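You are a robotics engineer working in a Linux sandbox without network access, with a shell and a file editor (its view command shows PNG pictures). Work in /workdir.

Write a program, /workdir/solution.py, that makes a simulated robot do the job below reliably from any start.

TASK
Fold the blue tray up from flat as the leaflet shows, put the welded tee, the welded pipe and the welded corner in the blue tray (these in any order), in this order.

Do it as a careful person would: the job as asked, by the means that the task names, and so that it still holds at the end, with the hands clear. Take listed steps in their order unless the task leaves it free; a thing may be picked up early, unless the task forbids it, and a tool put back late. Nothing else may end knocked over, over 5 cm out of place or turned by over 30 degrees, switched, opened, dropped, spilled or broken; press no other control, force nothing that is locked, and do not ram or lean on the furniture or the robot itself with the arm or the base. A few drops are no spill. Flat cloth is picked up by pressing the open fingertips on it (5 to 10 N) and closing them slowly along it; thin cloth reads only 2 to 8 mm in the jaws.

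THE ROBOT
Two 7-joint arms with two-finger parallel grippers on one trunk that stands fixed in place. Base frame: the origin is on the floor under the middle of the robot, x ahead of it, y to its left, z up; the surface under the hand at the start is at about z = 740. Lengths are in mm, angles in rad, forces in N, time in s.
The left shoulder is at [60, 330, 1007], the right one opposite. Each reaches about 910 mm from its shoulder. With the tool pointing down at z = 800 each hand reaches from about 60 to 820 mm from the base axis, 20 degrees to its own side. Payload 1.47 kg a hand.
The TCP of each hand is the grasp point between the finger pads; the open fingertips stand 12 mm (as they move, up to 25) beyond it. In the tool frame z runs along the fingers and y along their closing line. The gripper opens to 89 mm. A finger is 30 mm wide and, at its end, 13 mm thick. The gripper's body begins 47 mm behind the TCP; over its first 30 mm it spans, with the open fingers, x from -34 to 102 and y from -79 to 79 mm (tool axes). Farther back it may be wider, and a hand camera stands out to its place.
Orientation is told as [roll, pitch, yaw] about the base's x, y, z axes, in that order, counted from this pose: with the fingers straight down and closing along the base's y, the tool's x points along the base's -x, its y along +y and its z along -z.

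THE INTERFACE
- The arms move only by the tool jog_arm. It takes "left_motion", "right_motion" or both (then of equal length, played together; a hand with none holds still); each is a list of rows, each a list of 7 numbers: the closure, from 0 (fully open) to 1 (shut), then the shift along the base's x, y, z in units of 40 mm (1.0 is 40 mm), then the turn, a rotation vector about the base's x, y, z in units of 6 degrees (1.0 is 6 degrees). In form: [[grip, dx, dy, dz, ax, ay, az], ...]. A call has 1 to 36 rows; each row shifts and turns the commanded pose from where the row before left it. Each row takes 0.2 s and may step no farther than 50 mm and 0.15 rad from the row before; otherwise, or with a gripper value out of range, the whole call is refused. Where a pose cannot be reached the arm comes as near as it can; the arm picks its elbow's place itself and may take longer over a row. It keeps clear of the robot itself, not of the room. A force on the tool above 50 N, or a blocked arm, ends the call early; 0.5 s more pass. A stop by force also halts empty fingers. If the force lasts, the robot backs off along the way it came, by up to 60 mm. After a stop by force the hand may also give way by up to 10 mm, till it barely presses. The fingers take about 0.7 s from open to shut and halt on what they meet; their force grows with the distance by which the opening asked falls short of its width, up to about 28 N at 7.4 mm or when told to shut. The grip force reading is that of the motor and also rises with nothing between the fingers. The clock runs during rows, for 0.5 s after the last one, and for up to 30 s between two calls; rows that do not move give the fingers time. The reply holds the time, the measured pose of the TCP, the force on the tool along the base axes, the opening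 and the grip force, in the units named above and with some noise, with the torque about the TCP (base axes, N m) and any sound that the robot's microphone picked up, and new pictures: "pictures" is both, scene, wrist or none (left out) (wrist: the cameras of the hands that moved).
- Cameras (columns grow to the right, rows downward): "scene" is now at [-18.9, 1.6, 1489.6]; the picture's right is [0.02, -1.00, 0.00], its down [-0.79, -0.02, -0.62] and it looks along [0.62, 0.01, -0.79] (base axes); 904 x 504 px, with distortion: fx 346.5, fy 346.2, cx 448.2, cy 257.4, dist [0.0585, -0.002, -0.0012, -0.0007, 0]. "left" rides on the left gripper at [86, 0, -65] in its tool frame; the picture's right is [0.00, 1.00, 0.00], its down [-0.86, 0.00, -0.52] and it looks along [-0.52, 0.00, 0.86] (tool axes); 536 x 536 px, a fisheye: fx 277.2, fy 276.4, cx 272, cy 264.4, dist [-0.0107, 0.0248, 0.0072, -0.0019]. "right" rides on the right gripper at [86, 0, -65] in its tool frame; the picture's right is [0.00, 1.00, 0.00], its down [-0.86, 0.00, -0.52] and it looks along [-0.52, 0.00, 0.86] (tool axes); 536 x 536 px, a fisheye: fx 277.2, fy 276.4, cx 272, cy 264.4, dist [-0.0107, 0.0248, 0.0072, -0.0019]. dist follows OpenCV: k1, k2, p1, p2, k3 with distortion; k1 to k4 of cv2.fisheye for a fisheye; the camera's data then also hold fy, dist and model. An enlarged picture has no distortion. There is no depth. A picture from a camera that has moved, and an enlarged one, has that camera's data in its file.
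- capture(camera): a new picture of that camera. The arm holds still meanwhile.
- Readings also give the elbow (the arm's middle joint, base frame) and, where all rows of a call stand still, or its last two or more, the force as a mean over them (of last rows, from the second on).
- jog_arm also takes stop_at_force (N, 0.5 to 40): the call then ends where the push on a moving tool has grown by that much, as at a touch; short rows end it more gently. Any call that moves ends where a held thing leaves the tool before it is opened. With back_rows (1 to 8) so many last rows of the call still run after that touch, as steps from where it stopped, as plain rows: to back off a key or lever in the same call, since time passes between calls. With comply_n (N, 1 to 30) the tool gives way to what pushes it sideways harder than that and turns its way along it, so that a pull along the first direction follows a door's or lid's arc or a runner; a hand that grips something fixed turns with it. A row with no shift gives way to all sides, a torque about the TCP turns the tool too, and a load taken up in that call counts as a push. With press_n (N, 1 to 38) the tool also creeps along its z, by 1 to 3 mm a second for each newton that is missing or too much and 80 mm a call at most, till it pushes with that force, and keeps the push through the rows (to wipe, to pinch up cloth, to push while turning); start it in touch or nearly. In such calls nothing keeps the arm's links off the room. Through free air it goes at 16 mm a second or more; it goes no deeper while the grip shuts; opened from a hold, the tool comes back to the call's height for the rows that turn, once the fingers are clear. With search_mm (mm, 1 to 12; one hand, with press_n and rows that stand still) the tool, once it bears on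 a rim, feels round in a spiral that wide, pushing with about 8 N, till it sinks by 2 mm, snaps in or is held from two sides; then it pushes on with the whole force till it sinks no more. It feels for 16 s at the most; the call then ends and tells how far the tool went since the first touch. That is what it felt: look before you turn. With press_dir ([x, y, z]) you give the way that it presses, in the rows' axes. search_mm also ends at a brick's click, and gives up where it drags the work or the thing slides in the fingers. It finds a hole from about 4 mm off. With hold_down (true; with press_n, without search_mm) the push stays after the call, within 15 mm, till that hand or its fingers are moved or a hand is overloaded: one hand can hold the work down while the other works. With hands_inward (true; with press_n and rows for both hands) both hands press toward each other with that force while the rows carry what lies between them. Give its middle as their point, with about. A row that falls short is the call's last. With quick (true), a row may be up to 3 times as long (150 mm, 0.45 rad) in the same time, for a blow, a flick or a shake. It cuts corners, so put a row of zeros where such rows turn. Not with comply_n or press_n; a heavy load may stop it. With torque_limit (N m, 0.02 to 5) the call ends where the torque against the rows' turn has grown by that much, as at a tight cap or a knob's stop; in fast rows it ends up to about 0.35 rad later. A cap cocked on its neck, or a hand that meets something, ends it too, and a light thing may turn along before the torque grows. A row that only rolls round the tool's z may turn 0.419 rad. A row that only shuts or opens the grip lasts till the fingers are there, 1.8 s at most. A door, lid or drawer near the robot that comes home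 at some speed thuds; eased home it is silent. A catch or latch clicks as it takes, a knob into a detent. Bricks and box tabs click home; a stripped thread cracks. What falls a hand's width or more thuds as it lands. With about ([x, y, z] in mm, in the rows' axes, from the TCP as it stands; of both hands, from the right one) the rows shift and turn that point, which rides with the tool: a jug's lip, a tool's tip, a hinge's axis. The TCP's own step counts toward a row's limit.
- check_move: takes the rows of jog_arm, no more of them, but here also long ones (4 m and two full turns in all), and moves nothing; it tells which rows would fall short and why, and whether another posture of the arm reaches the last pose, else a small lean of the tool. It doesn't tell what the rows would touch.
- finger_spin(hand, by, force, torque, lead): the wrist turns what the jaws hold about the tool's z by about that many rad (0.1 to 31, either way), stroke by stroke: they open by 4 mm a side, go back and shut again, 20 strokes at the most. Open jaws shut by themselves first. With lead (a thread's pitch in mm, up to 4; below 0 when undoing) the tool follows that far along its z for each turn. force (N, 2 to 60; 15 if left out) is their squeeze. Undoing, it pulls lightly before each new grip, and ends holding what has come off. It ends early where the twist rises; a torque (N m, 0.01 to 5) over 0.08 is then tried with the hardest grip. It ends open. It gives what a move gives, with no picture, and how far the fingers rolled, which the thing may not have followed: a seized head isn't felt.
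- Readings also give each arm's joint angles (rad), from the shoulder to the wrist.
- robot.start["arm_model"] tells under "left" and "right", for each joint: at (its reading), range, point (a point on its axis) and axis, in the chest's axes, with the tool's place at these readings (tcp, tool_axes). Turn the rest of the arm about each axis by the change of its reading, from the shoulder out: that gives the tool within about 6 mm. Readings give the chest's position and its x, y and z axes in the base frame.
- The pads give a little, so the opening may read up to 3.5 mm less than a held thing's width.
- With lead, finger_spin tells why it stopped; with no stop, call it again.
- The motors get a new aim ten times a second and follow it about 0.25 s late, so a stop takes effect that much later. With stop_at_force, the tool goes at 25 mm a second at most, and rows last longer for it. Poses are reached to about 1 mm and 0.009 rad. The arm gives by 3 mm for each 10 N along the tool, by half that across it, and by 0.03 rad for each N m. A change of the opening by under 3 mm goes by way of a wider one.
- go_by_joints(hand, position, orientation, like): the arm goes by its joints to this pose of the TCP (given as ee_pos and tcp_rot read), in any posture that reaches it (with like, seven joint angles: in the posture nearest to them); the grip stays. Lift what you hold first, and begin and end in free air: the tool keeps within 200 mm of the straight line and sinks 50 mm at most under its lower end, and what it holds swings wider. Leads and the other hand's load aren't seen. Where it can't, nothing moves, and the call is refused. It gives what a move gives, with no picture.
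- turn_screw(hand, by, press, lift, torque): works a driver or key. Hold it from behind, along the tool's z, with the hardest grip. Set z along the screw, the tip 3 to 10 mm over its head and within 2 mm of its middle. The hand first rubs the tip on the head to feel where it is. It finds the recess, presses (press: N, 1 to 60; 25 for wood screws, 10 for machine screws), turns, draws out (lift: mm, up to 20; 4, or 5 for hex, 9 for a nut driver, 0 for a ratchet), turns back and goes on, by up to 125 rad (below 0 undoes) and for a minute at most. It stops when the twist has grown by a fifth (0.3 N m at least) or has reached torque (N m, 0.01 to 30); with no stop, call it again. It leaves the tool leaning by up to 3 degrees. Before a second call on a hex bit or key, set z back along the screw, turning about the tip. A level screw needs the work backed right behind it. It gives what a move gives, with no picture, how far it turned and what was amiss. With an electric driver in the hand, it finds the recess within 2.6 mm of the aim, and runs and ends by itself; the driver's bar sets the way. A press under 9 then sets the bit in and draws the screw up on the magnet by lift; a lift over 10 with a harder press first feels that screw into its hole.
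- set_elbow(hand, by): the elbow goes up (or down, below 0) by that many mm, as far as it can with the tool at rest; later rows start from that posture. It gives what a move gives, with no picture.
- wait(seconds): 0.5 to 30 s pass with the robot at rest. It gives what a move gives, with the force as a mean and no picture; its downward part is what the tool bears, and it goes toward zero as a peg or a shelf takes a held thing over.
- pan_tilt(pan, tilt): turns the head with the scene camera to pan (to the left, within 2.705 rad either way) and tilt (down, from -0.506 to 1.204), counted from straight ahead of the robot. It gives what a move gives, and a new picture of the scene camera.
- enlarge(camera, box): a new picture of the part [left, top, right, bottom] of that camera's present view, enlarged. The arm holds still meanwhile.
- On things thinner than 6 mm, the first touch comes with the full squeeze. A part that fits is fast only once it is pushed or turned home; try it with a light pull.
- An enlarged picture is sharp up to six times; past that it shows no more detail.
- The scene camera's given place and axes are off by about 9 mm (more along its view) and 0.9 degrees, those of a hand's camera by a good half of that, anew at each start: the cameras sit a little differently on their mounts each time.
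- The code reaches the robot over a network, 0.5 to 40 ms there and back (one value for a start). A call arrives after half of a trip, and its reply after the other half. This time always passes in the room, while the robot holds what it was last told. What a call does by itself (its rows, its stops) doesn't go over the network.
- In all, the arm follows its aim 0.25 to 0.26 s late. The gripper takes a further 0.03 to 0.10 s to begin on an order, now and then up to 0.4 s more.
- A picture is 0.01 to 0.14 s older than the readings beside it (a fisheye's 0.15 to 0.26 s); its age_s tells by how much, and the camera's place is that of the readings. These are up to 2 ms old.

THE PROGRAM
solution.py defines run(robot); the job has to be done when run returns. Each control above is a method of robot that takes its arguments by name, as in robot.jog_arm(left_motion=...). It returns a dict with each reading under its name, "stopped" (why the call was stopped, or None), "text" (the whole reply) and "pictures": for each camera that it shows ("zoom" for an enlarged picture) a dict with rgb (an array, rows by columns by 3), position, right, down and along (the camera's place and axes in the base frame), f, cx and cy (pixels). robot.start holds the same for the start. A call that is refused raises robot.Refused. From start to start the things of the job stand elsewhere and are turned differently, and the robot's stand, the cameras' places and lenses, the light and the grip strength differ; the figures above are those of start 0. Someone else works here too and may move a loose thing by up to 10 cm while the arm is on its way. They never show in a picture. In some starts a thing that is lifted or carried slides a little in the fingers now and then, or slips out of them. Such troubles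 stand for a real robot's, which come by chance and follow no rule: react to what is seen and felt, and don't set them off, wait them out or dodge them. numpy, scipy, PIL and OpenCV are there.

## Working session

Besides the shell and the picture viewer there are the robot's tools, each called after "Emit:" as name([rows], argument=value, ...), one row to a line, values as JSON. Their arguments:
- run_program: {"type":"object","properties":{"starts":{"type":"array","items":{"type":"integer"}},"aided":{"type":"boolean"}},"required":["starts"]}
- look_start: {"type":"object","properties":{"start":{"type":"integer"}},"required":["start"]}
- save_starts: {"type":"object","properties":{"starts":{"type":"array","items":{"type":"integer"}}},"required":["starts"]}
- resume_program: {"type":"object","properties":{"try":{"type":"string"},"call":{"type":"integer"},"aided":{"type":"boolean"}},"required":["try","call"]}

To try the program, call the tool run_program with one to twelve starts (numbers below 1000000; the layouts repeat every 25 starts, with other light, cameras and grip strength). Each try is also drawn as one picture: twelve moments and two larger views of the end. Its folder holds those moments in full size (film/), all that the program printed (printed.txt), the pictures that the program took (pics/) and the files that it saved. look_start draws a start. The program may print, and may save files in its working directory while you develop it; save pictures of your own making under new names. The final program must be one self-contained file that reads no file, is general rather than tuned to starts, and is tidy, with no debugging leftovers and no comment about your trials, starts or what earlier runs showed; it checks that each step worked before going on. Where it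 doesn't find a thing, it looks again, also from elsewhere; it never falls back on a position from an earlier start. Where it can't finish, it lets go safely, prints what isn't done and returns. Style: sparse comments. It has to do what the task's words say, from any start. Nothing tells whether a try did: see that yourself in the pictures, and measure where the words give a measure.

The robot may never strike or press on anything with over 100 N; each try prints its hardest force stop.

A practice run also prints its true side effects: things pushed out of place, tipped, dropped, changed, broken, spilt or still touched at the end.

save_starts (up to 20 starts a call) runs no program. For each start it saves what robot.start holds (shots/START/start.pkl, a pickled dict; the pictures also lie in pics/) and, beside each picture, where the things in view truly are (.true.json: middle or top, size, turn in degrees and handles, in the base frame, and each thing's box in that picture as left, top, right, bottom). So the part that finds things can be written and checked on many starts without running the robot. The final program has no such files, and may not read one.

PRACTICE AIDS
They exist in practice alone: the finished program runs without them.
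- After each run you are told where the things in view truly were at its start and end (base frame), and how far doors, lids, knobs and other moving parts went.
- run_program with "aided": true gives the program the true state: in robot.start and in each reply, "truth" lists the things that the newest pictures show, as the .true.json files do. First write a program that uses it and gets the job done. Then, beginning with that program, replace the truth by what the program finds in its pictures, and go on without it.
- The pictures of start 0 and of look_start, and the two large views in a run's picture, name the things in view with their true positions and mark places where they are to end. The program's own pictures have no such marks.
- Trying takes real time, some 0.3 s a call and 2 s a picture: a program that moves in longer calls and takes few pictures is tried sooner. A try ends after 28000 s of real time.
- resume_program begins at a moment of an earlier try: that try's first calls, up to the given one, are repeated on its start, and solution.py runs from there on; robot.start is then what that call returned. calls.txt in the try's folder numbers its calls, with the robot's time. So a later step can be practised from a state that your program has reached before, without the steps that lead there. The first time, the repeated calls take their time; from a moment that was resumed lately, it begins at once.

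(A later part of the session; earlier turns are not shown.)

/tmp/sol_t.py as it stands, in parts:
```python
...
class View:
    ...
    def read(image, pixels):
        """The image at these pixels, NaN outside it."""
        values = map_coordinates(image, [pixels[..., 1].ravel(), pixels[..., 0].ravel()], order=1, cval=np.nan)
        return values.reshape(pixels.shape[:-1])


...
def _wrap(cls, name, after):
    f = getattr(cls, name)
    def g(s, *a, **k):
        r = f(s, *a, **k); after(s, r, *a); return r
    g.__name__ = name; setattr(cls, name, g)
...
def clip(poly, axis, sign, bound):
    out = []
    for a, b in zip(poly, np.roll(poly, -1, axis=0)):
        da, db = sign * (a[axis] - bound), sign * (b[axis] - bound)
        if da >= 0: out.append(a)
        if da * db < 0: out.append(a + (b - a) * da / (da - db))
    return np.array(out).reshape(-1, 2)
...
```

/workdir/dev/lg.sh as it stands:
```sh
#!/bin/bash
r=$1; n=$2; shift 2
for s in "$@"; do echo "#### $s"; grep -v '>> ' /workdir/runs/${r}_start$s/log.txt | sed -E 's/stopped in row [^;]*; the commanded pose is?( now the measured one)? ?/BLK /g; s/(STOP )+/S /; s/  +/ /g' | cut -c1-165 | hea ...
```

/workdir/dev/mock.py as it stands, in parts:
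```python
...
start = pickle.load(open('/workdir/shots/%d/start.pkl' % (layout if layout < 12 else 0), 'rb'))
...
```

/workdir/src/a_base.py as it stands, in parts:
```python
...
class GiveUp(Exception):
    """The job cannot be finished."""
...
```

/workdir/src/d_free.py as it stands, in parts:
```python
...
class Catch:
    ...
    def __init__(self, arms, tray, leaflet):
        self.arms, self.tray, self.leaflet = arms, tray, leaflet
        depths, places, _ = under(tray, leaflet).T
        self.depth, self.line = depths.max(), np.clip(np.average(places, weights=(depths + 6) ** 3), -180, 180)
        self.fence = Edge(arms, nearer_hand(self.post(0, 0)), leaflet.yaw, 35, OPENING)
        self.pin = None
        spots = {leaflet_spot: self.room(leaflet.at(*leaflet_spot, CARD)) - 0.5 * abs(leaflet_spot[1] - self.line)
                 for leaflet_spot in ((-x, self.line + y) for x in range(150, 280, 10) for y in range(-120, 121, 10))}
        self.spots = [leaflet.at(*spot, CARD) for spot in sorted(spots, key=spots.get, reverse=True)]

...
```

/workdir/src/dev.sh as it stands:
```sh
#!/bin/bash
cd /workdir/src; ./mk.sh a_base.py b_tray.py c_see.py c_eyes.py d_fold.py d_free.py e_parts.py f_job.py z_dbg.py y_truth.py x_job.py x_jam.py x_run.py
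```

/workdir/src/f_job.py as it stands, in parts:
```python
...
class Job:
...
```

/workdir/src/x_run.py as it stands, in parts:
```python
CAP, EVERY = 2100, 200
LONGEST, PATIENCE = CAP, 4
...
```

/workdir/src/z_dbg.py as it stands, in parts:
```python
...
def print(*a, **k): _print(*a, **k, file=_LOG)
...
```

View /workdir/runs/101_start167/film.png

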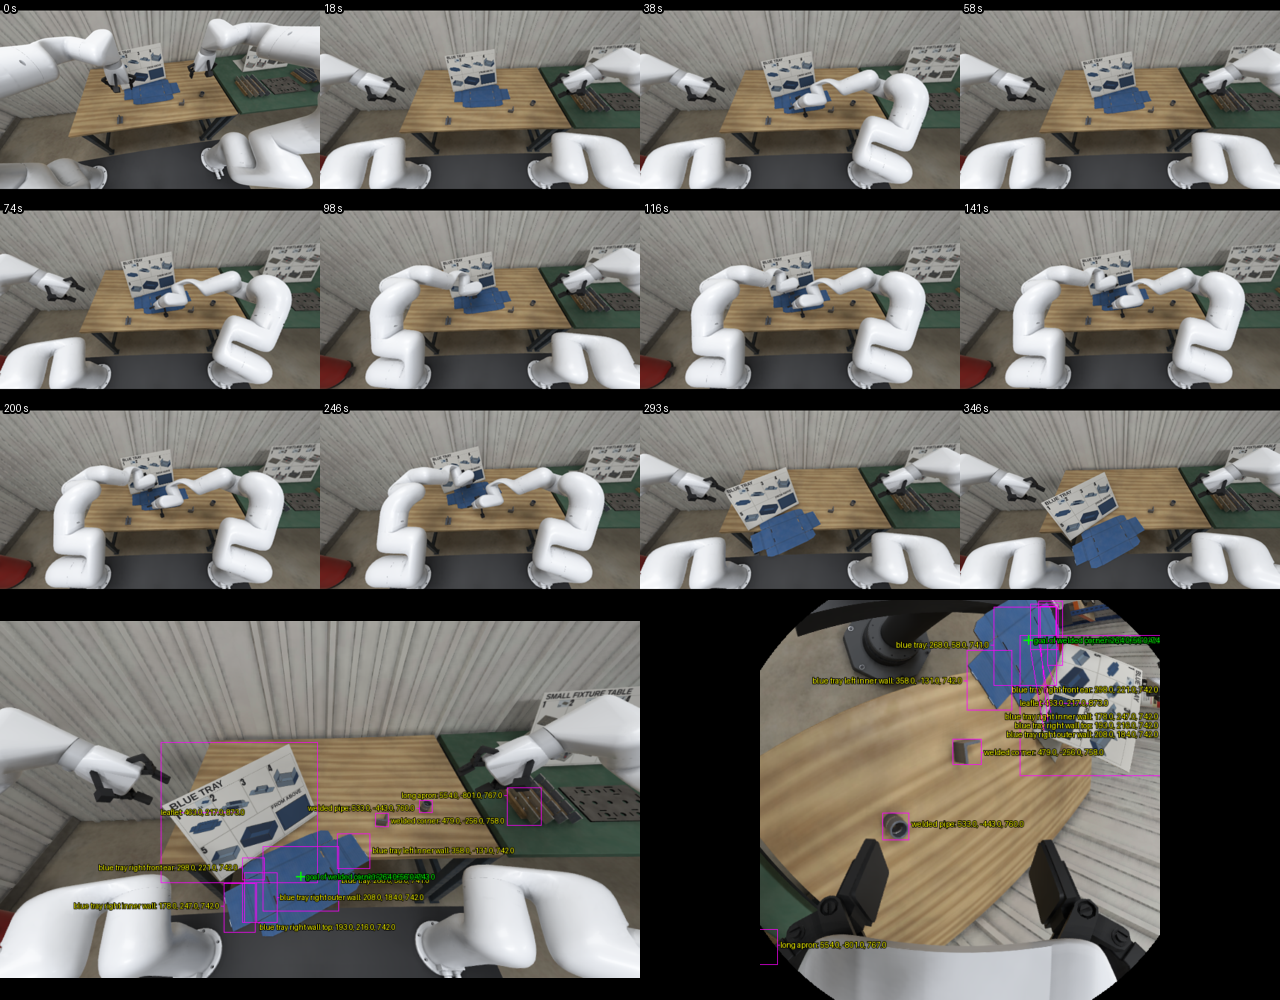

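```bash
cd /workdir; cp solution.py dev/sol_101.py; ls runs/101_start167; awk 'NR>=60' runs/101_start167/calls.txt | tr '\n' ';' | sed 's/ s / /g' | cut -c1-2600; python3 -c "
from PIL import Image
W=Image.new('RGB',(1280,960))
for i,s in enumerate((125,154,24,126)):
    W.paste(Image.open(f'runs/101_start{s}/film.png').crop((0,560,640,1000)),((i%2)*640,(i//2)*440))
W.crop((0,0,1280,880)).save('/tmp/f.png')"
```

```text
calls.txt
film
film.png
pics
printed.txt
solution.py
60 107.9 wait;61 108.8 jog_arm;62 109.9 wait;63 110.8 jog_arm;64 111.8 wait;65 112.8 jog_arm;66 113.8 wait;67 114.6 jog_arm;68 115.6 wait;69 116.3 jog_arm;70 117.4 wait;71 118.1 jog_arm;72 119.2 wait;73 119.9 jog_arm;74 120.9 wait;75 121.7 jog_arm;76 122.7 wait;77 123.5 jog_arm;78 124.5 wait;79 125.2 jog_arm;80 126.3 wait;81 127.0 jog_arm;82 128.1 wait;83 128.8 jog_arm;84 129.8 wait;85 130.6 jog_arm;86 131.6 wait;87 132.3 jog_arm;88 133.4 wait;89 134.1 jog_arm;90 135.2 wait;91 135.9 jog_arm;92 141.4 wait;93 142.2 jog_arm;94 143.2 wait;95 143.9 jog_arm;96 164.5 wait;97 165.4 jog_arm;98 166.5 wait;99 167.2 jog_arm;100 168.2 wait;101 169.0 jog_arm;102 189.5 wait;103 190.4 jog_arm;104 191.5 wait;105 192.2 jog_arm;106 197.8 wait;107 198.5 jog_arm;108 199.5 wait;109 200.3 jog_arm;110 220.8 wait;111 221.8 jog_arm;112 222.8 wait;113 223.5 jog_arm;114 224.6 wait;115 225.3 jog_arm;116 226.3 wait;117 227.6 jog_arm;118 228.6 wait;119 229.3 jog_arm;120 232.1 jog_arm;121 233.0 jog_arm;122 234.1 wait;123 235.2 jog_arm;124 236.2 wait;125 237.2 jog_arm;126 238.2 wait;127 239.7 jog_arm;128 240.8 wait;129 242.2 jog_arm;130 243.3 wait;131 244.2 jog_arm;132 245.2 wait;133 246.1 jog_arm;134 247.1 wait;135 248.3 jog_arm;136 249.3 wait;137 250.1 jog_arm;138 251.1 wait;139 251.8 jog_arm;140 252.5 jog_arm;141 253.6 wait;142 254.7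 jog_arm;143 255.8 wait;144 256.5 jog_arm;145 257.5 wait;146 261.0 jog_arm;147 265.4 jog_arm;148 266.5 jog_arm;149 269.4 go_by_joints;150 270.4 jog_arm;151 272.9 jog_arm;152 274.5 go_by_joints;153 276.2 jog_arm;154 276.2 enlarge;155 282.3 enlarge;156 282.4 enlarge;157 282.5 enlarge;158 286.4 enlarge;159 287.1 enlarge;160 293.4 enlarge;161 293.6 enlarge;162 293.6 enlarge;163 298.2 enlarge;164 298.8 enlarge;165 305.7 enlarge;166 305.8 enlarge;167 305.9 enlarge;168 311.4 enlarge;169 312.1 enlarge;170 318.6 enlarge;171 318.7 enlarge;172 318.8 enlarge;173 323.2 enlarge;174 323.9 enlarge;175 330.4 enlarge;176 330.5 enlarge;177 330.6 enlarge;178 335.1 enlarge;179 335.7 enlarge;180 342.1 enlarge;181 342.3 enlarge;182 342.4 enlarge;183 346.0 enlarge;
```

View /tmp/f.png

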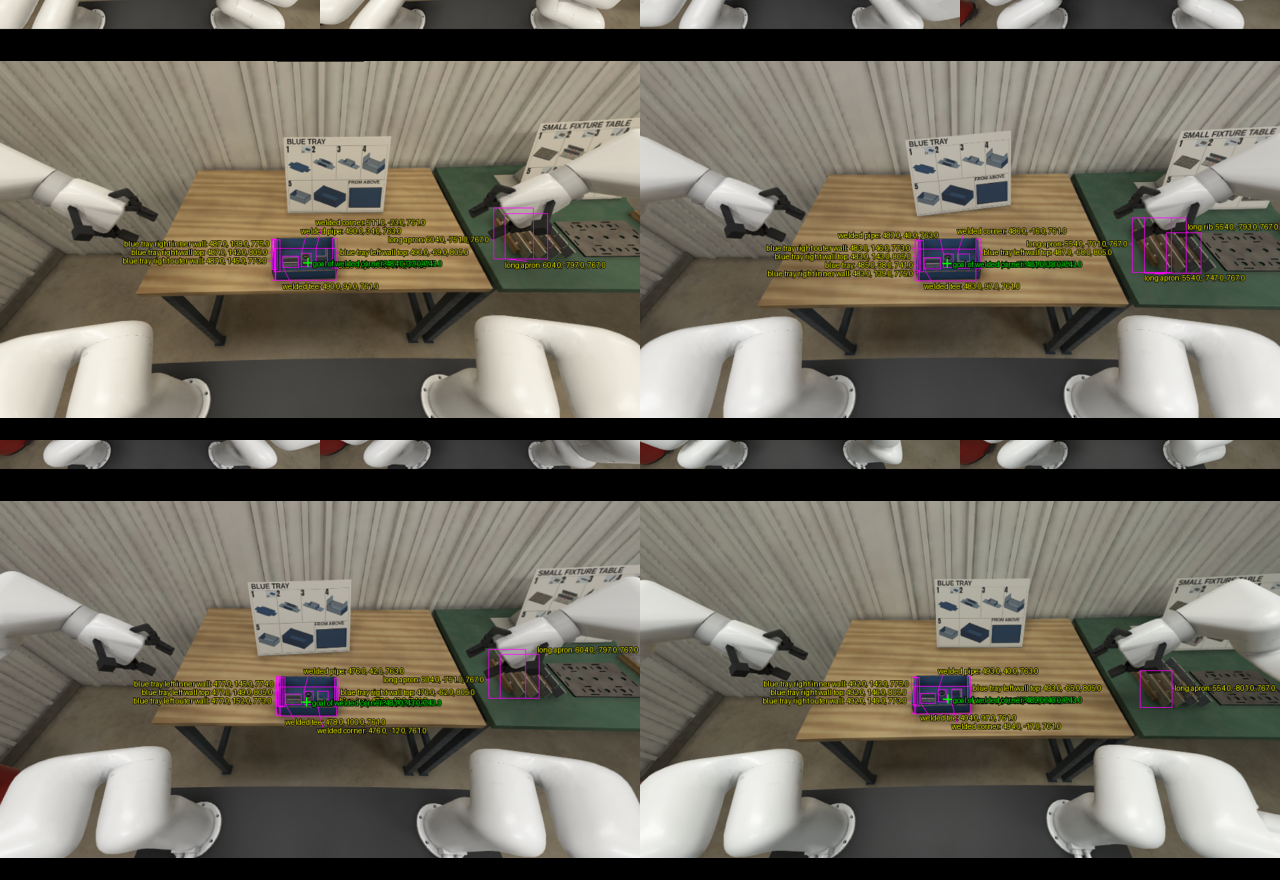

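```bash
cd /workdir; dev/lg.sh 099 6 75 | cut -c1-170; cd src; cp d_free.py ../dev/d_free_101.py; cp x_run.py ../dev/x_run_099.py; python3 - <<'EOF'
def sub(f, a, b):
    s = open(f).read(); assert s.count(a) == 1, (f, a, s.count(a)); open(f, 'w').write(s.replace(a, b))
sub('d_free.py', """        self.depth, self.line = depths.max(), np.clip(np.average(places, weights=(depths + 6) ** 3), -180, 180)
""", """        middle, deepest = np.average(places, weights=(depths + 6) ** 3), places[depths.argmax()]
        self.depth, self.line = depths.max(), np.clip(middle + SHARE * (deepest - middle), -180, 180)
""")
s = open('x_run.py').read()
s = s.replace('CAP, EVERY = 2100, 200', 'CAP, EVERY = 260, 60')
s += '''
SHARE = 0.5
PUSHED = []
def _pushed(c, r, *a): PUSHED.append(1)
_wrap(Catch, 'push', _pushed)
def _gl2(job, r):
    if PUSHED: raise GiveUp('dev stop after a push')
_wrap(Job, 'glance', _gl2)
_ji = Job.__init__
def _ji2(self, robot):
    global SHARE
    SHARE = (0.5, 1.0, 1.5)[int(robot.start['pictures']['scene']['rgb'].astype(np.int64).sum()) % 3]
    print('SHARE', SHARE)
    _ji(self, robot)
Job.__init__ = _ji2
'''
open('x_run.py', 'w').write(s)
EOF
grep -n "def _wrap" -A8 *.py | cut -c1-160; ./dev.sh; cd ..; timeout 100 python3 dev/mock.py 095_start69 100 8 2>&1 | tail -9 | cut -c1-200
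```

```text
#### 75
== 10 t=13 T 612 -29 -15 L 748 -88 0 w:16@108 e:21@160 | true T 618 -36 -16
== 32 t=52 T 589 -29 -14 L 727 -87 1 w:17@109 e:22@160 | true T 596 -36 -15
 68 t=128 e1.0 P [-52 80] [ 5 -1] [10 0 33] F [ 10 151] [-18 -1 11] T 608 -33 -16 L 747 -95 0 w:15@113 e:20@162
S 113 t=283 e0.6 P [-68 68] [-2 1] [-1 -1 2] F [ 31 151] [ 0 0 -1] T 622 -22 -14 L 770 -79 0 w:3@125 e:8@161
S == 149 t=326 T 632 55 -9 L 789 10 3 | true T 638 53 -9
== 170 t=369 T 589 -1 -7 L 789 10 3 | true T 595 -4 -7
x_job.py:7:def _wrap(cls, name, after):
x_job.py-8-    f = getattr(cls, name)
x_job.py-9-    def g(s, *a, **k):
x_job.py-10-        r = f(s, *a, **k); after(s, r, *a); return r
x_job.py-11-    g.__name__ = name; setattr(cls, name, g)
x_job.py-12-_wrap(Job, 'look', lambda s, r: print(s.arms.n, show(s.tray), ('| ' + show(true_tray())) if TRUTH else ''))
x_job.py-13-_wrap(Job, 'survey', lambda s, r: print('   parts', *[sp(p) for p in s.parts], 'front', s.table.front(40), 'leaflet %.0f %.0f %.1f' % (*s.table.leaf
x_job.py-14-_wrap(Job, 'check_inside', lambda s, r: print('   inside', *[sp(p) for p in s.inside]))
x_job.py-15-_att = Job.attempt

                    ~~~^^^^^^
  File "solution.py", line 1736, in _ji2
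    def _ji2(s, r): _ji(s, r); JOB.append(s)
                    ~~~^^^^^^
  [Previous line repeated 993 more times]
RecursionError: maximum recursion depth exceeded
```

```bash
cd /workdir/src; python3 - <<'EOF'
s = open('x_run.py').read()
i = s.index('_ji = Job')
s = s[:i] + s[i:].replace('_ji2', '_jv2').replace('_ji', '_jv')
open('x_run.py', 'w').write(s)
EOF
./dev.sh; cd ..; timeout 100 python3 dev/mock.py 095_start69 100 8 2>&1 | tail -9 | cut -c1-200
```

```text
Not done: folding the tray, the tee, the pipe, the corner (dev stop after a push).
>> 12 drag
== 31 t=22 T 639 -21 3 L 770 -80 16 w:42@111 e:46@192 | true T 665 -17 2
>> 32 drag
== 51 t=35 T 662 -24 0 L 821 -89 19 w:27@149 e:34@196 | true T 665 -17 2
>> 52 push
!gap2 == 84 t=60 T 649 -12 0 L 808 -81 18 w:27@150 e:34@193 | true T 665 -17 2
Not done: folding the tray, the tee, the pipe, the corner (dev stop after a push).
```

Emit:
run_program(starts=[192,217,242,267,292,317,342,367], aided=true)

```text
start 192: the program ran to its end; ended at 335 s after 199 calls; force stops 0; side effects: none; picture: runs/102_start192/film.png
truly, at the start (base frame, mm): blue tray middle [648.0, -38.0, 742.0], turned 92.0 degrees; welded tee middle [398.0, 223.0, 758.0], turned -177.0 degrees; blue tray inside top [644.0, -38.0, 744.0], turned 92.0 degrees; welded pipe middle [533.0, -443.0, 760.0], turned -131.0 degrees; welded corner middle [479.0, -256.0, 758.0], turned -11.0 degrees; blue tray right back ear middle [546.0, 93.0, 744.0], turned to -0.0 degrees (shut 90.0, open 0.0); blue tray left back ear middle [556.0, -177.0, 742.0], turned to 0.4 degrees (shut 90.0, open 0.0); blue tray back wall middle [550.0, -42.0, 743.0], turned to 1.2 degrees (shut 90.0, open 0.0); blue tray right wall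 top middle [641.0, 136.0, 743.0], turned to -0.4 degrees (shut 90.0, open 0.0); blue tray right outer wall middle [643.0, 102.0, 743.0], turned to -0.4 degrees (shut 90.0, open 0.0); blue tray right inner wall middle [640.0, 171.0, 743.0], turned to -0.6 degrees (shut 90.0, open 0.0); blue tray left wall top middle [654.0, -213.0, 742.0], turned to -0.0 degrees (shut 90.0, open 0.0); blue tray left outer wall middle [653.0, -178.0, 742.0], turned to 0.4 degrees (shut 90.0, open 0.0); blue tray left inner wall middle [655.0, -247.0, 742.0], turned to -0.0 degrees (shut 90.0, open 0.0); blue tray right front ear middle [739.0, 100.0, 744.0], turned to -0.3 degrees (shut 90.0, open 0.0)
truly, at the end (base frame, mm): blue tray middle [652.0, -21.0, 742.0], turned 95.0 degrees; welded tee middle [398.0, 223.0, 758.0], turned -177.0 degrees; blue tray inside top [648.0, -21.0, 743.0], turned 95.0 degrees; welded pipe middle [533.0, -443.0, 760.0], turned -131.0 degrees; welded corner middle [479.0, -256.0, 758.0], turned -11.0 degrees; blue tray left back ear middle [569.0, -164.0, 742.0], turned to 0.5 degrees (shut 90.0, open 0.0); blue tray left inner wall middle [672.0, -229.0, 742.0], turned to 0.0 degrees (shut 90.0, open 0.0); blue tray right inner wall middle [632.0, 187.0, 742.0], turned to 0.0 degrees (shut 90.0, open 0.0); long apron middle [554.0, -801.0, 767.0], turned 0.0 degrees; blue tray left wall top middle [669.0, -195.0, 742.0], turned to -0.0 degrees (shut 90.0, open 0.0); blue tray right wall top middle [635.0, 153.0, 742.0], turned to 0.1 degrees (shut 90.0, open 0.0)
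truly, parts that move: blue tray right back ear turns from 90 (shut) to 0 (open) degrees: -0 at the start, -1 to 0.3 on the way, 0 at the end; blue tray left back ear turns from 90 (shut) to 0 (open) degrees: 0.4 at the start, 0.3 to 0.6 on the way, 0.5 at the end; blue tray back wall turns from 90 (shut) to 0 (open) degrees: 1.2 at the start, -0.1 to 1.3 on the way, -0 at the end; blue tray right wall top turns from 90 (shut) to 0 (open) degrees: -0.4 at the start, -0.5 to 0.1 on the way, 0.1 at the end; blue tray right outer wall turns from 90 (shut) to 0 (open) degrees: -0.4 at the start, -0.6 to 0.4 on the way, 0.3 at the end; blue tray right inner wall turns from 90 (shut) to 0 (open) degrees: -0.6 at the start, -0.6 to -0 on the way, 0 at the end; blue tray left wall top turns from 90 (shut) to 0 (open) degrees: -0 at the start, -0 to 0.1 on the way, -0 at the end; blue tray left outer wall turns from 90 (shut) to 0 (open) degrees: 0.4 at the start, -0.2 to 0.4 on the way, 0 at the end
Not done: folding the tray, the tee, the pipe, the corner (dev stop after a push).

start 217: the program ran to its end; ended at 308 s after 192 calls; force stops 4, the hardest at 50 N; side effects: none; picture: runs/102_start217/film.png
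truly, at the start (base frame, mm): blue tray middle [648.0, -38.0, 742.0], turned 92.0 degrees; welded tee middle [398.0, 223.0, 758.0], turned -177.0 degrees; blue tray inside top [644.0, -38.0, 744.0], turned 92.0 degrees; welded pipe middle [533.0, -443.0, 760.0], turned -131.0 degrees; welded corner middle [479.0, -256.0, 758.0], turned -11.0 degrees; blue tray right back ear middle [546.0, 93.0, 744.0], turned to -0.0 degrees (shut 90.0, open 0.0); blue tray left back ear middle [556.0, -177.0, 742.0], turned to 0.4 degrees (shut 90.0, open 0.0); blue tray back wall middle [550.0, -42.0, 743.0], turned to 1.2 degrees (shut 90.0, open 0.0); blue tray left wall top middle [654.0, -213.0, 742.0], turned to -0.0 degrees (shut 90.0, open 0.0); blue tray left inner wall middle [655.0, -247.0, 742.0], turned to -0.0 degrees (shut 90.0, open 0.0); blue tray left outer wall middle [653.0, -178.0, 742.0], turned to 0.4 degrees (shut 90.0, open 0.0); blue tray right outer wall middle [643.0, 102.0, 743.0], turned to -0.4 degrees (shut 90.0, open 0.0); blue tray right wall top middle [641.0, 136.0, 743.0], turned to -0.4 degrees (shut 90.0, open 0.0); blue tray right inner wall middle [640.0, 171.0, 743.0], turned to -0.6 degrees (shut 90.0, open 0.0)
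truly, at the end (base frame, mm): blue tray middle [548.0, 42.0, 742.0], turned 96.0 degrees; welded tee middle [398.0, 223.0, 758.0], turned -177.0 degrees; blue tray inside top [544.0, 42.0, 743.0], turned 96.0 degrees; welded pipe middle [533.0, -443.0, 760.0], turned -131.0 degrees; welded corner middle [479.0, -256.0, 758.0], turned -11.0 degrees; blue tray right inner wall middle [527.0, 250.0, 742.0], turned to 0.0 degrees (shut 90.0, open 0.0); blue tray right wall top middle [531.0, 216.0, 742.0], turned to -0.0 degrees (shut 90.0, open 0.0); blue tray right back ear middle [439.0, 166.0, 742.0], turned to 0.2 degrees (shut 90.0, open 0.0); blue tray right outer wall middle [534.0, 181.0, 742.0], turned to 0.1 degrees (shut 90.0, open 0.0); blue tray left inner wall middle [569.0, -166.0, 742.0], turned to 0.0 degrees (shut 90.0, open 0.0); blue tray right front ear middle [631.0, 186.0, 742.0], turned to -0.0 degrees (shut 90.0, open 0.0); long apron middle [554.0, -801.0, 767.0], turned 0.0 degrees; blue tray left wall top middle [566.0, -132.0, 742.0], turned to 0.0 degrees (shut 90.0, open 0.0); blue tray left back ear middle [465.0, -102.0, 742.0], turned to 0.8 degrees (shut 90.0, open 0.0)
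truly, parts that move: blue tray right back ear turns from 90 (shut) to 0 (open) degrees: -0 at the start, -1.2 to 1.2 on the way, 0.2 at the end; blue tray left back ear turns from 90 (shut) to 0 (open) degrees: 0.4 at the start, 0.3 to 1.3 on the way, 0.8 at the end; blue tray back wall turns from 90 (shut) to 0 (open) degrees: 1.2 at the start, -0.3 to 1.3 on the way, 0.9 at the end; blue tray left wall top turns from 90 (shut) to 0 (open) degrees: -0 at the start, -0.1 to 0.2 on the way, 0 at the end; blue tray left inner wall turns from 90 (shut) to 0 (open) degrees: -0 at the start, -0.1 to 0.2 on the way, 0 at the end; blue tray left outer wall turns from 90 (shut) to 0 (open) degrees: 0.4 at the start, -0 to 1.7 on the way, -0 at the end; blue tray right outer wall turns from 90 (shut) to 0 (open) degrees: -0.4 at the start, -1 to 0.5 on the way, 0.1 at the end; blue tray right wall top turns from 90 (shut) to 0 (open) degrees: -0.4 at the start, -0.5 to -0 on the way, -0 at the end
Not done: folding the tray, the tee, the pipe, the corner (dev stop after a push).

start 242: the program ran to its end; ended at 337 s after 197 calls; force stops 0; side effects: none; picture: runs/102_start242/film.png
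truly, at the start (base frame, mm): blue tray middle [648.0, -38.0, 742.0], turned 92.0 degrees; welded tee middle [398.0, 223.0, 758.0], turned -177.0 degrees; blue tray inside top [644.0, -38.0, 744.0], turned 92.0 degrees; welded pipe middle [533.0, -443.0, 760.0], turned -131.0 degrees; welded corner middle [479.0, -256.0, 758.0], turned -11.0 degrees; blue tray right back ear middle [546.0, 93.0, 744.0], turned to -0.0 degrees (shut 90.0, open 0.0); blue tray back wall middle [550.0, -42.0, 743.0], turned to 1.2 degrees (shut 90.0, open 0.0); blue tray right outer wall middle [643.0, 102.0, 743.0], turned to -0.4 degrees (shut 90.0, open 0.0); blue tray right wall top middle [641.0, 136.0, 743.0], turned to -0.4 degrees (shut 90.0, open 0.0); blue tray right inner wall middle [640.0, 171.0, 743.0], turned to -0.6 degrees (shut 90.0, open 0.0); blue tray left back ear middle [556.0, -177.0, 742.0], turned to 0.4 degrees (shut 90.0, open 0.0); blue tray right front ear middle [739.0, 100.0, 744.0], turned to -0.2 degrees (shut 90.0, open 0.0); leaflet middle [835.0, 38.0, 873.0], turned -77.0 degrees; blue tray front wall middle [746.0, -35.0, 743.0], turned to 0.3 degrees (shut 90.0, open 0.0); blue tray left inner wall middle [655.0, -247.0, 742.0], turned to -0.0 degrees (shut 90.0, open 0.0); blue tray left wall top middle [654.0, -213.0, 742.0], turned to -0.0 degrees (shut 90.0, open 0.0)
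truly, at the end (base frame, mm): blue tray middle [650.0, -23.0, 742.0], turned 97.0 degrees; welded tee middle [398.0, 223.0, 758.0], turned -177.0 degrees; blue tray inside top [646.0, -23.0, 743.0], turned 97.0 degrees; welded pipe middle [533.0, -443.0, 760.0], turned -131.0 degrees; welded corner middle [479.0, -256.0, 758.0], turned -11.0 degrees; blue tray left back ear middle [572.0, -169.0, 742.0], turned to 0.7 degrees (shut 90.0, open 0.0); blue tray left inner wall middle [677.0, -230.0, 742.0], turned to 0.0 degrees (shut 90.0, open 0.0); blue tray right inner wall middle [623.0, 184.0, 742.0], turned to -0.0 degrees (shut 90.0, open 0.0); long apron middle [554.0, -801.0, 767.0], turned 0.0 degrees; blue tray left wall top middle [673.0, -196.0, 742.0], turned to -0.0 degrees (shut 90.0, open 0.0); blue tray right wall top middle [627.0, 150.0, 742.0], turned to 0.0 degrees (shut 90.0, open 0.0)
truly, parts that move: blue tray right back ear turns from 90 (shut) to 0 (open) degrees: -0 at the start, -1.5 to 2.1 on the way, 0.5 at the end; blue tray back wall turns from 90 (shut) to 0 (open) degrees: 1.2 at the start, -0.1 to 1.3 on the way, -0 at the end; blue tray right outer wall turns from 90 (shut) to 0 (open) degrees: -0.4 at the start, -0.6 to 0.6 on the way, 0.3 at the end; blue tray right wall top turns from 90 (shut) to 0 (open) degrees: -0.4 at the start, -0.5 to 0.1 on the way, 0 at the end; blue tray right inner wall turns from 90 (shut) to 0 (open) degrees: -0.6 at the start, -0.6 to 0 on the way, -0 at the end; blue tray left back ear turns from 90 (shut) to 0 (open) degrees: 0.4 at the start, 0.3 to 0.7 on the way, 0.7 at the end; blue tray right front ear turns from 90 (shut) to 0 (open) degrees: -0.2 at the start, -0.4 to 0.2 on the way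, 0 at the end; blue tray front wall turns from 90 (shut) to 0 (open) degrees: 0.3 at the start, -1 to 4.2 on the way, 1 at the end
Not done: folding the tray, the tee, the pipe, the corner (dev stop after a push).

start 267: the program ran to its end; ended at 299 s after 184 calls; force stops 4, the hardest at 50 N; side effects: none; picture: runs/102_start267/film.png
truly, at the start (base frame, mm): blue tray middle [648.0, -38.0, 742.0], turned 92.0 degrees; welded tee middle [398.0, 223.0, 758.0], turned -177.0 degrees; blue tray inside top [644.0, -38.0, 744.0], turned 92.0 degrees; welded pipe middle [533.0, -443.0, 760.0], turned -131.0 degrees; welded corner middle [479.0, -256.0, 758.0], turned -11.0 degrees; blue tray left back ear middle [556.0, -177.0, 742.0], turned to 0.4 degrees (shut 90.0, open 0.0); blue tray right back ear middle [546.0, 93.0, 744.0], turned to -0.0 degrees (shut 90.0, open 0.0); blue tray back wall middle [550.0, -42.0, 743.0], turned to 1.2 degrees (shut 90.0, open 0.0); blue tray left wall top middle [654.0, -213.0, 742.0], turned to -0.0 degrees (shut 90.0, open 0.0); blue tray left inner wall middle [655.0, -247.0, 742.0], turned to -0.0 degrees (shut 90.0, open 0.0); blue tray left outer wall middle [653.0, -178.0, 742.0], turned to 0.4 degrees (shut 90.0, open 0.0); blue tray right outer wall middle [643.0, 102.0, 743.0], turned to -0.4 degrees (shut 90.0, open 0.0); blue tray right wall top middle [641.0, 136.0, 743.0], turned to -0.4 degrees (shut 90.0, open 0.0); blue tray right inner wall middle [640.0, 171.0, 743.0], turned to -0.6 degrees (shut 90.0, open 0.0)
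truly, at the end (base frame, mm): blue tray middle [540.0, 50.0, 742.0], turned 97.0 degrees; welded tee middle [398.0, 224.0, 758.0], turned -176.0 degrees; blue tray inside top [536.0, 50.0, 743.0], turned 97.0 degrees; welded pipe middle [533.0, -443.0, 760.0], turned -131.0 degrees; welded corner middle [479.0, -256.0, 758.0], turned -11.0 degrees; blue tray right inner wall middle [514.0, 258.0, 742.0], turned to -0.1 degrees (shut 90.0, open 0.0); blue tray right wall top middle [518.0, 224.0, 742.0], turned to -0.2 degrees (shut 90.0, open 0.0); blue tray right outer wall middle [522.0, 189.0, 742.0], turned to 0.5 degrees (shut 90.0, open 0.0); blue tray right back ear middle [427.0, 172.0, 742.0], turned to 0.6 degrees (shut 90.0, open 0.0); blue tray right front ear middle [619.0, 196.0, 742.0], turned to -0.0 degrees (shut 90.0, open 0.0); blue tray left inner wall middle [565.0, -157.0, 742.0], turned to -0.1 degrees (shut 90.0, open 0.0); long apron middle [554.0, -801.0, 767.0], turned 0.0 degrees; blue tray left wall top middle [561.0, -123.0, 742.0], turned to -0.0 degrees (shut 90.0, open 0.0); blue tray left back ear middle [460.0, -95.0, 742.0], turned to 0.7 degrees (shut 90.0, open 0.0)
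truly, parts that move: blue tray left back ear turns from 90 (shut) to 0 (open) degrees: 0.4 at the start, 0.3 to 1.3 on the way, 0.7 at the end; blue tray right back ear turns from 90 (shut) to 0 (open) degrees: -0 at the start, -0.4 to 0.9 on the way, 0.6 at the end; blue tray back wall turns from 90 (shut) to 0 (open) degrees: 1.2 at the start, -0.3 to 1.3 on the way, 0.8 at the end; blue tray left wall top turns from 90 (shut) to 0 (open) degrees: -0 at the start, -0 to 0.2 on the way, -0 at the end; blue tray left inner wall turns from 90 (shut) to 0 (open) degrees: -0 at the start, -0.1 to 0.2 on the way, -0.1 at the end; blue tray left outer wall turns from 90 (shut) to 0 (open) degrees: 0.4 at the start, -0.1 to 1 on the way, 0 at the end; blue tray right outer wall turns from 90 (shut) to 0 (open) degrees: -0.4 at the start, -0.8 to 0.5 on the way, 0.5 at the end; blue tray right wall top turns from 90 (shut) to 0 (open) degrees: -0.4 at the start, -0.5 to 0.1 on the way, -0.2 at the end
Not done: folding the tray, the tee, the pipe, the corner (dev stop after a push).

start 292: the program ran to its end; ended at 321 s after 193 calls; force stops 3, the hardest at 50 N; side effects: ws tee on the floor; picture: runs/102_start292/film.png
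truly, at the start (base frame, mm): blue tray middle [648.0, -39.0, 742.0], turned 92.0 degrees; welded tee middle [398.0, 223.0, 758.0], turned -177.0 degrees; blue tray inside top [644.0, -39.0, 744.0], turned 92.0 degrees; welded pipe middle [533.0, -443.0, 760.0], turned -131.0 degrees; welded corner middle [479.0, -256.0, 758.0], turned -11.0 degrees; blue tray left inner wall middle [655.0, -248.0, 742.0], turned to -0.0 degrees (shut 90.0, open 0.0); blue tray left wall top middle [654.0, -213.0, 742.0], turned to -0.0 degrees (shut 90.0, open 0.0); blue tray left back ear middle [556.0, -177.0, 742.0], turned to 0.4 degrees (shut 90.0, open 0.0); blue tray left outer wall middle [653.0, -178.0, 742.0], turned to 0.4 degrees (shut 90.0, open 0.0); blue tray right back ear middle [546.0, 93.0, 744.0], turned to -0.0 degrees (shut 90.0, open 0.0); blue tray left front ear middle [749.0, -170.0, 742.0], turned to 0.0 degrees (shut 90.0, open 0.0); blue tray right wall top middle [641.0, 136.0, 743.0], turned to -0.4 degrees (shut 90.0, open 0.0); blue tray right inner wall middle [640.0, 170.0, 743.0], turned to -0.6 degrees (shut 90.0, open 0.0); blue tray right outer wall middle [643.0, 101.0, 743.0], turned to -0.4 degrees (shut 90.0, open 0.0); blue tray back wall middle [550.0, -42.0, 743.0], turned to 1.2 degrees (shut 90.0, open 0.0); blue tray front wall middle [746.0, -35.0, 743.0], turned to 0.3 degrees (shut 90.0, open 0.0)
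truly, at the end (base frame, mm): blue tray middle [422.0, 81.0, 741.0], turned 95.0 degrees; welded tee middle [887.0, 305.0, 18.0], turned 36.0 degrees; blue tray inside top [418.0, 80.0, 743.0], turned 95.0 degrees; welded pipe middle [533.0, -443.0, 760.0], turned -131.0 degrees; welded corner middle [479.0, -256.0, 758.0], turned -11.0 degrees; blue tray right inner wall middle [404.0, 289.0, 742.0], turned to 0.0 degrees (shut 90.0, open 0.0); blue tray right wall top middle [407.0, 255.0, 742.0], turned to -0.0 degrees (shut 90.0, open 0.0); blue tray right outer wall middle [410.0, 220.0, 742.0], turned to 0.0 degrees (shut 90.0, open 0.0); blue tray right front ear middle [507.0, 223.0, 742.0], turned to -0.0 degrees (shut 90.0, open 0.0); blue tray right back ear middle [314.0, 207.0, 742.0], turned to 0.8 degrees (shut 90.0, open 0.0); leaflet middle [656.0, 167.0, 873.0], turned -72.0 degrees; blue tray left inner wall middle [440.0, -128.0, 742.0], turned to 0.5 degrees (shut 90.0, open 0.0); long apron middle [554.0, -801.0, 767.0], turned 0.0 degrees; blue tray left wall top middle [437.0, -94.0, 742.0], turned to 0.5 degrees (shut 90.0, open 0.0)
truly, parts that move: blue tray left inner wall turns from 90 (shut) to 0 (open) degrees: -0 at the start, -0.1 to 0.5 on the way, 0.5 at the end; blue tray left wall top turns from 90 (shut) to 0 (open) degrees: -0 at the start, -0.2 to 0.5 on the way, 0.5 at the end; blue tray left back ear turns from 90 (shut) to 0 (open) degrees: 0.4 at the start, 0.3 to 1.3 on the way, 1.3 at the end; blue tray left outer wall turns from 90 (shut) to 0 (open) degrees: 0.4 at the start, -0.1 to 1 on the way, 0.6 at the end; blue tray right back ear turns from 90 (shut) to 0 (open) degrees: -0 at the start, -1.5 to 1.3 on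 the way, 0.8 at the end; blue tray left front ear turns from 90 (shut) to 0 (open) degrees: 0 at the start, 0 to 1.1 on the way, 1.1 at the end; blue tray right wall top turns from 90 (shut) to 0 (open) degrees: -0.4 at the start, -0.5 to 0.2 on the way, -0 at the end; blue tray right inner wall turns from 90 (shut) to 0 (open) degrees: -0.6 at the start, -0.6 to 0.2 on the way, 0 at the end
Not done: folding the tray, the tee, the pipe, the corner (dev stop after a push).

start 317: the program ran to its end; ended at 293 s after 193 calls; force stops 2, the hardest at 50 N; side effects: none; picture: runs/102_start317/film.png
truly, at the start (base frame, mm): blue tray middle [648.0, -38.0, 742.0], turned 92.0 degrees; welded tee middle [398.0, 223.0, 758.0], turned -177.0 degrees; blue tray inside top [644.0, -38.0, 744.0], turned 92.0 degrees; welded pipe middle [533.0, -443.0, 760.0], turned -131.0 degrees; welded corner middle [479.0, -256.0, 758.0], turned -11.0 degrees; blue tray right back ear middle [546.0, 93.0, 744.0], turned to -0.0 degrees (shut 90.0, open 0.0); blue tray back wall middle [550.0, -42.0, 743.0], turned to 1.2 degrees (shut 90.0, open 0.0); blue tray right outer wall middle [643.0, 102.0, 743.0], turned to -0.4 degrees (shut 90.0, open 0.0); blue tray right wall top middle [641.0, 136.0, 743.0], turned to -0.4 degrees (shut 90.0, open 0.0); blue tray right inner wall middle [640.0, 171.0, 743.0], turned to -0.6 degrees (shut 90.0, open 0.0); blue tray left back ear middle [556.0, -177.0, 742.0], turned to 0.4 degrees (shut 90.0, open 0.0); blue tray right front ear middle [739.0, 100.0, 744.0], turned to -0.2 degrees (shut 90.0, open 0.0); blue tray front wall middle [746.0, -35.0, 743.0], turned to 0.3 degrees (shut 90.0, open 0.0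); blue tray left wall top middle [654.0, -213.0, 742.0], turned to -0.0 degrees (shut 90.0, open 0.0); leaflet middle [835.0, 38.0, 873.0], turned -77.0 degrees; blue tray left inner wall middle [655.0, -247.0, 742.0], turned to -0.0 degrees (shut 90.0, open 0.0)
truly, at the end (base frame, mm): blue tray middle [556.0, 48.0, 741.0], turned 95.0 degrees; welded tee middle [398.0, 223.0, 758.0], turned -177.0 degrees; blue tray inside top [552.0, 47.0, 743.0], turned 95.0 degrees; welded pipe middle [533.0, -443.0, 760.0], turned -131.0 degrees; welded corner middle [479.0, -256.0, 758.0], turned -11.0 degrees; blue tray right inner wall middle [536.0, 256.0, 742.0], turned to 0.1 degrees (shut 90.0, open 0.0); blue tray right wall top middle [539.0, 222.0, 742.0], turned to 0.0 degrees (shut 90.0, open 0.0); blue tray right back ear middle [447.0, 173.0, 742.0], turned to 0.1 degrees (shut 90.0, open 0.0); blue tray right outer wall middle [543.0, 187.0, 742.0], turned to 0.0 degrees (shut 90.0, open 0.0); blue tray left inner wall middle [576.0, -161.0, 742.0], turned to -0.1 degrees (shut 90.0, open 0.0); blue tray right front ear middle [639.0, 191.0, 742.0], turned to -0.0 degrees (shut 90.0, open 0.0); long apron middle [554.0, -801.0, 767.0], turned 0.0 degrees; blue tray left wall top middle [572.0, -126.0, 742.0], turned to -0.0 degrees (shut 90.0, open 0.0); blue tray left back ear middle [472.0, -96.0, 742.0], turned to 0.8 degrees (shut 90.0, open 0.0)
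truly, parts that move: blue tray right back ear turns from 90 (shut) to 0 (open) degrees: -0 at the start, -0.4 to 0.8 on the way, 0.1 at the end; blue tray back wall turns from 90 (shut) to 0 (open) degrees: 1.2 at the start, -0.2 to 1.3 on the way, 0.8 at the end; blue tray right outer wall turns from 90 (shut) to 0 (open) degrees: -0.4 at the start, -1 to 0.5 on the way, 0 at the end; blue tray right wall top turns from 90 (shut) to 0 (open) degrees: -0.4 at the start, -0.5 to 0 on the way, 0 at the end; blue tray right inner wall turns from 90 (shut) to 0 (open) degrees: -0.6 at the start, -0.6 to 0.2 on the way, 0.1 at the end; blue tray left back ear turns from 90 (shut) to 0 (open) degrees: 0.4 at the start, 0.3 to 3.6 on the way, 0.8 at the end; blue tray right front ear turns from 90 (shut) to 0 (open) degrees: -0.2 at the start, -0.4 to 0.3 on the way, -0 at the end; blue tray front wall turns from 90 (shut) to 0 (open) degrees: 0.3 at the start, -0.8 to 2.6 on the way, 0.6 at the end
Not done: folding the tray, the tee, the pipe, the corner (dev stop after a push).

start 342: the program ran to its end; ended at 302 s after 200 calls; force stops 1, the hardest at 50 N; side effects: ws tee on the floor; picture: runs/102_start342/film.png
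truly, at the start (base frame, mm): blue tray middle [648.0, -38.0, 742.0], turned 92.0 degrees; welded tee middle [398.0, 223.0, 758.0], turned -177.0 degrees; blue tray inside top [644.0, -38.0, 744.0], turned 92.0 degrees; welded pipe middle [533.0, -443.0, 760.0], turned -131.0 degrees; welded corner middle [479.0, -256.0, 758.0], turned -11.0 degrees; blue tray left back ear middle [556.0, -177.0, 742.0], turned to 0.4 degrees (shut 90.0, open 0.0); blue tray left inner wall middle [655.0, -247.0, 742.0], turned to -0.0 degrees (shut 90.0, open 0.0); blue tray left wall top middle [654.0, -213.0, 742.0], turned to -0.0 degrees (shut 90.0, open 0.0); blue tray right back ear middle [546.0, 93.0, 744.0], turned to -0.0 degrees (shut 90.0, open 0.0); blue tray left outer wall middle [653.0, -178.0, 742.0], turned to 0.4 degrees (shut 90.0, open 0.0); blue tray right wall top middle [641.0, 136.0, 743.0], turned to -0.4 degrees (shut 90.0, open 0.0); blue tray right inner wall middle [640.0, 171.0, 743.0], turned to -0.6 degrees (shut 90.0, open 0.0); blue tray right outer wall middle [643.0, 102.0, 743.0], turned to -0.4 degrees (shut 90.0, open 0.0); blue tray back wall middle [550.0, -42.0, 743.0], turned to 1.2 degrees (shut 90.0, open 0.0); blue tray left front ear middle [749.0, -170.0, 742.0], turned to 0.0 degrees (shut 90.0, open 0.0); blue tray right front ear middle [739.0, 100.0, 744.0], turned to -0.2 degrees (shut 90.0, open 0.0)
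truly, at the end (base frame, mm): blue tray middle [419.0, 82.0, 742.0], turned 101.0 degrees; welded tee middle [116.0, -298.0, 18.0], turned 162.0 degrees; blue tray inside top [415.0, 81.0, 743.0], turned 101.0 degrees; welded pipe middle [533.0, -443.0, 760.0], turned -131.0 degrees; welded corner middle [479.0, -256.0, 758.0], turned -11.0 degrees; blue tray right inner wall middle [379.0, 287.0, 742.0], turned to 0.2 degrees (shut 90.0, open 0.0); blue tray right wall top middle [386.0, 253.0, 742.0], turned to 0.1 degrees (shut 90.0, open 0.0); blue tray right front ear middle [488.0, 232.0, 742.0], turned to 0.9 degrees (shut 90.0, open 0.0); blue tray right outer wall middle [392.0, 219.0, 742.0], turned to -0.1 degrees (shut 90.0, open 0.0); blue tray right back ear middle [298.0, 195.0, 742.0], turned to 1.0 degrees (shut 90.0, open 0.0); leaflet middle [662.0, 167.0, 873.0], turned -76.0 degrees; blue tray left inner wall middle [459.0, -124.0, 743.0], turned to 0.4 degrees (shut 90.0, open 0.0); long apron middle [554.0, -801.0, 767.0], turned 0.0 degrees; blue tray front wall middle [515.0, 100.0, 742.0], turned to 0.4 degrees (shut 90.0, open 0.0)
truly, parts that move: blue tray left back ear turns from 90 (shut) to 0 (open) degrees: 0.4 at the start, 0.3 to 2.1 on the way, 2.1 at the end; blue tray left inner wall turns from 90 (shut) to 0 (open) degrees: -0 at the start, -0.1 to 0.4 on the way, 0.4 at the end; blue tray left wall top turns from 90 (shut) to 0 (open) degrees: -0 at the start, -0.1 to 0.4 on the way, 0.2 at the end; blue tray right back ear turns from 90 (shut) to 0 (open) degrees: -0 at the start, -1.1 to 1.7 on the way, 1 at the end; blue tray left outer wall turns from 90 (shut) to 0 (open) degrees: 0.4 at the start, 0.2 to 1.5 on the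 way, 0.8 at the end; blue tray right wall top turns from 90 (shut) to 0 (open) degrees: -0.4 at the start, -0.5 to 0.1 on the way, 0.1 at the end; blue tray right inner wall turns from 90 (shut) to 0 (open) degrees: -0.6 at the start, -0.6 to 0.2 on the way, 0.2 at the end; blue tray right outer wall turns from 90 (shut) to 0 (open) degrees: -0.4 at the start, -0.9 to 2.7 on the way, -0.1 at the end
Not done: folding the tray, the tee, the pipe, the corner (dev stop after a push).

start 367: the program ran to its end; ended at 338 s after 208 calls; force stops 0; side effects: none; picture: runs/102_start367/film.png
truly, at the start (base frame, mm): blue tray middle [648.0, -38.0, 742.0], turned 92.0 degrees; welded tee middle [398.0, 223.0, 758.0], turned -177.0 degrees; blue tray inside top [644.0, -38.0, 744.0], turned 92.0 degrees; welded pipe middle [533.0, -443.0, 760.0], turned -131.0 degrees; welded corner middle [479.0, -256.0, 758.0], turned -11.0 degrees; blue tray left back ear middle [556.0, -177.0, 742.0], turned to 0.4 degrees (shut 90.0, open 0.0); blue tray left inner wall middle [655.0, -247.0, 742.0], turned to -0.0 degrees (shut 90.0, open 0.0); blue tray left wall top middle [654.0, -213.0, 742.0], turned to -0.0 degrees (shut 90.0, open 0.0); blue tray right back ear middle [546.0, 93.0, 744.0], turned to -0.0 degrees (shut 90.0, open 0.0); blue tray left outer wall middle [653.0, -178.0, 742.0], turned to 0.4 degrees (shut 90.0, open 0.0); blue tray back wall middle [550.0, -42.0, 743.0], turned to 1.2 degrees (shut 90.0, open 0.0); blue tray right outer wall middle [643.0, 102.0, 743.0], turned to -0.4 degrees (shut 90.0, open 0.0); blue tray right wall top middle [641.0, 136.0, 743.0], turned to -0.4 degrees (shut 90.0, open 0.0); blue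 tray right inner wall middle [640.0, 171.0, 743.0], turned to -0.6 degrees (shut 90.0, open 0.0); blue tray left front ear middle [749.0, -170.0, 742.0], turned to 0.0 degrees (shut 90.0, open 0.0); blue tray right front ear middle [739.0, 100.0, 744.0], turned to -0.2 degrees (shut 90.0, open 0.0)
truly, at the end (base frame, mm): blue tray middle [658.0, -13.0, 742.0], turned 97.0 degrees; welded tee middle [398.0, 223.0, 758.0], turned -177.0 degrees; blue tray inside top [654.0, -14.0, 743.0], turned 97.0 degrees; welded pipe middle [533.0, -443.0, 760.0], turned -131.0 degrees; welded corner middle [479.0, -256.0, 758.0], turned -11.0 degrees; blue tray right inner wall middle [631.0, 194.0, 742.0], turned to -0.0 degrees (shut 90.0, open 0.0); blue tray left back ear middle [580.0, -160.0, 742.0], turned to 0.5 degrees (shut 90.0, open 0.0); long apron middle [554.0, -801.0, 767.0], turned 0.0 degrees; blue tray left inner wall middle [685.0, -221.0, 742.0], turned to 0.1 degrees (shut 90.0, open 0.0); blue tray right wall top middle [635.0, 160.0, 742.0], turned to 0.1 degrees (shut 90.0, open 0.0); blue tray left wall top middle [681.0, -187.0, 742.0], turned to 0.0 degrees (shut 90.0, open 0.0); blue tray right back ear middle [545.0, 108.0, 742.0], turned to 0.3 degrees (shut 90.0, open 0.0)
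truly, parts that move: blue tray left back ear turns from 90 (shut) to 0 (open) degrees: 0.4 at the start, 0.3 to 0.7 on the way, 0.5 at the end; blue tray left inner wall turns from 90 (shut) to 0 (open) degrees: -0 at the start, -0 to 0.1 on the way, 0.1 at the end; blue tray left wall top turns from 90 (shut) to 0 (open) degrees: -0 at the start, -0 to -0 on the way, 0 at the end; blue tray right back ear turns from 90 (shut) to 0 (open) degrees: -0 at the start, -1.3 to 0.5 on the way, 0.3 at the end; blue tray left outer wall turns from 90 (shut) to 0 (open) degrees: 0.4 at the start, -0.4 to 0.5 on the way, 0 at the end; blue tray back wall turns from 90 (shut) to 0 (open) degrees: 1.2 at the start, -0.1 to 1.3 on the way, -0 at the end; blue tray right outer wall turns from 90 (shut) to 0 (open) degrees: -0.4 at the start, -0.6 to 0.4 on the way, 0.2 at the end; blue tray right wall top turns from 90 (shut) to 0 (open) degrees: -0.4 at the start, -0.5 to 0.1 on the way, 0.1 at the end
Not done: folding the tray, the tee, the pipe, the corner (dev stop after a push).
```

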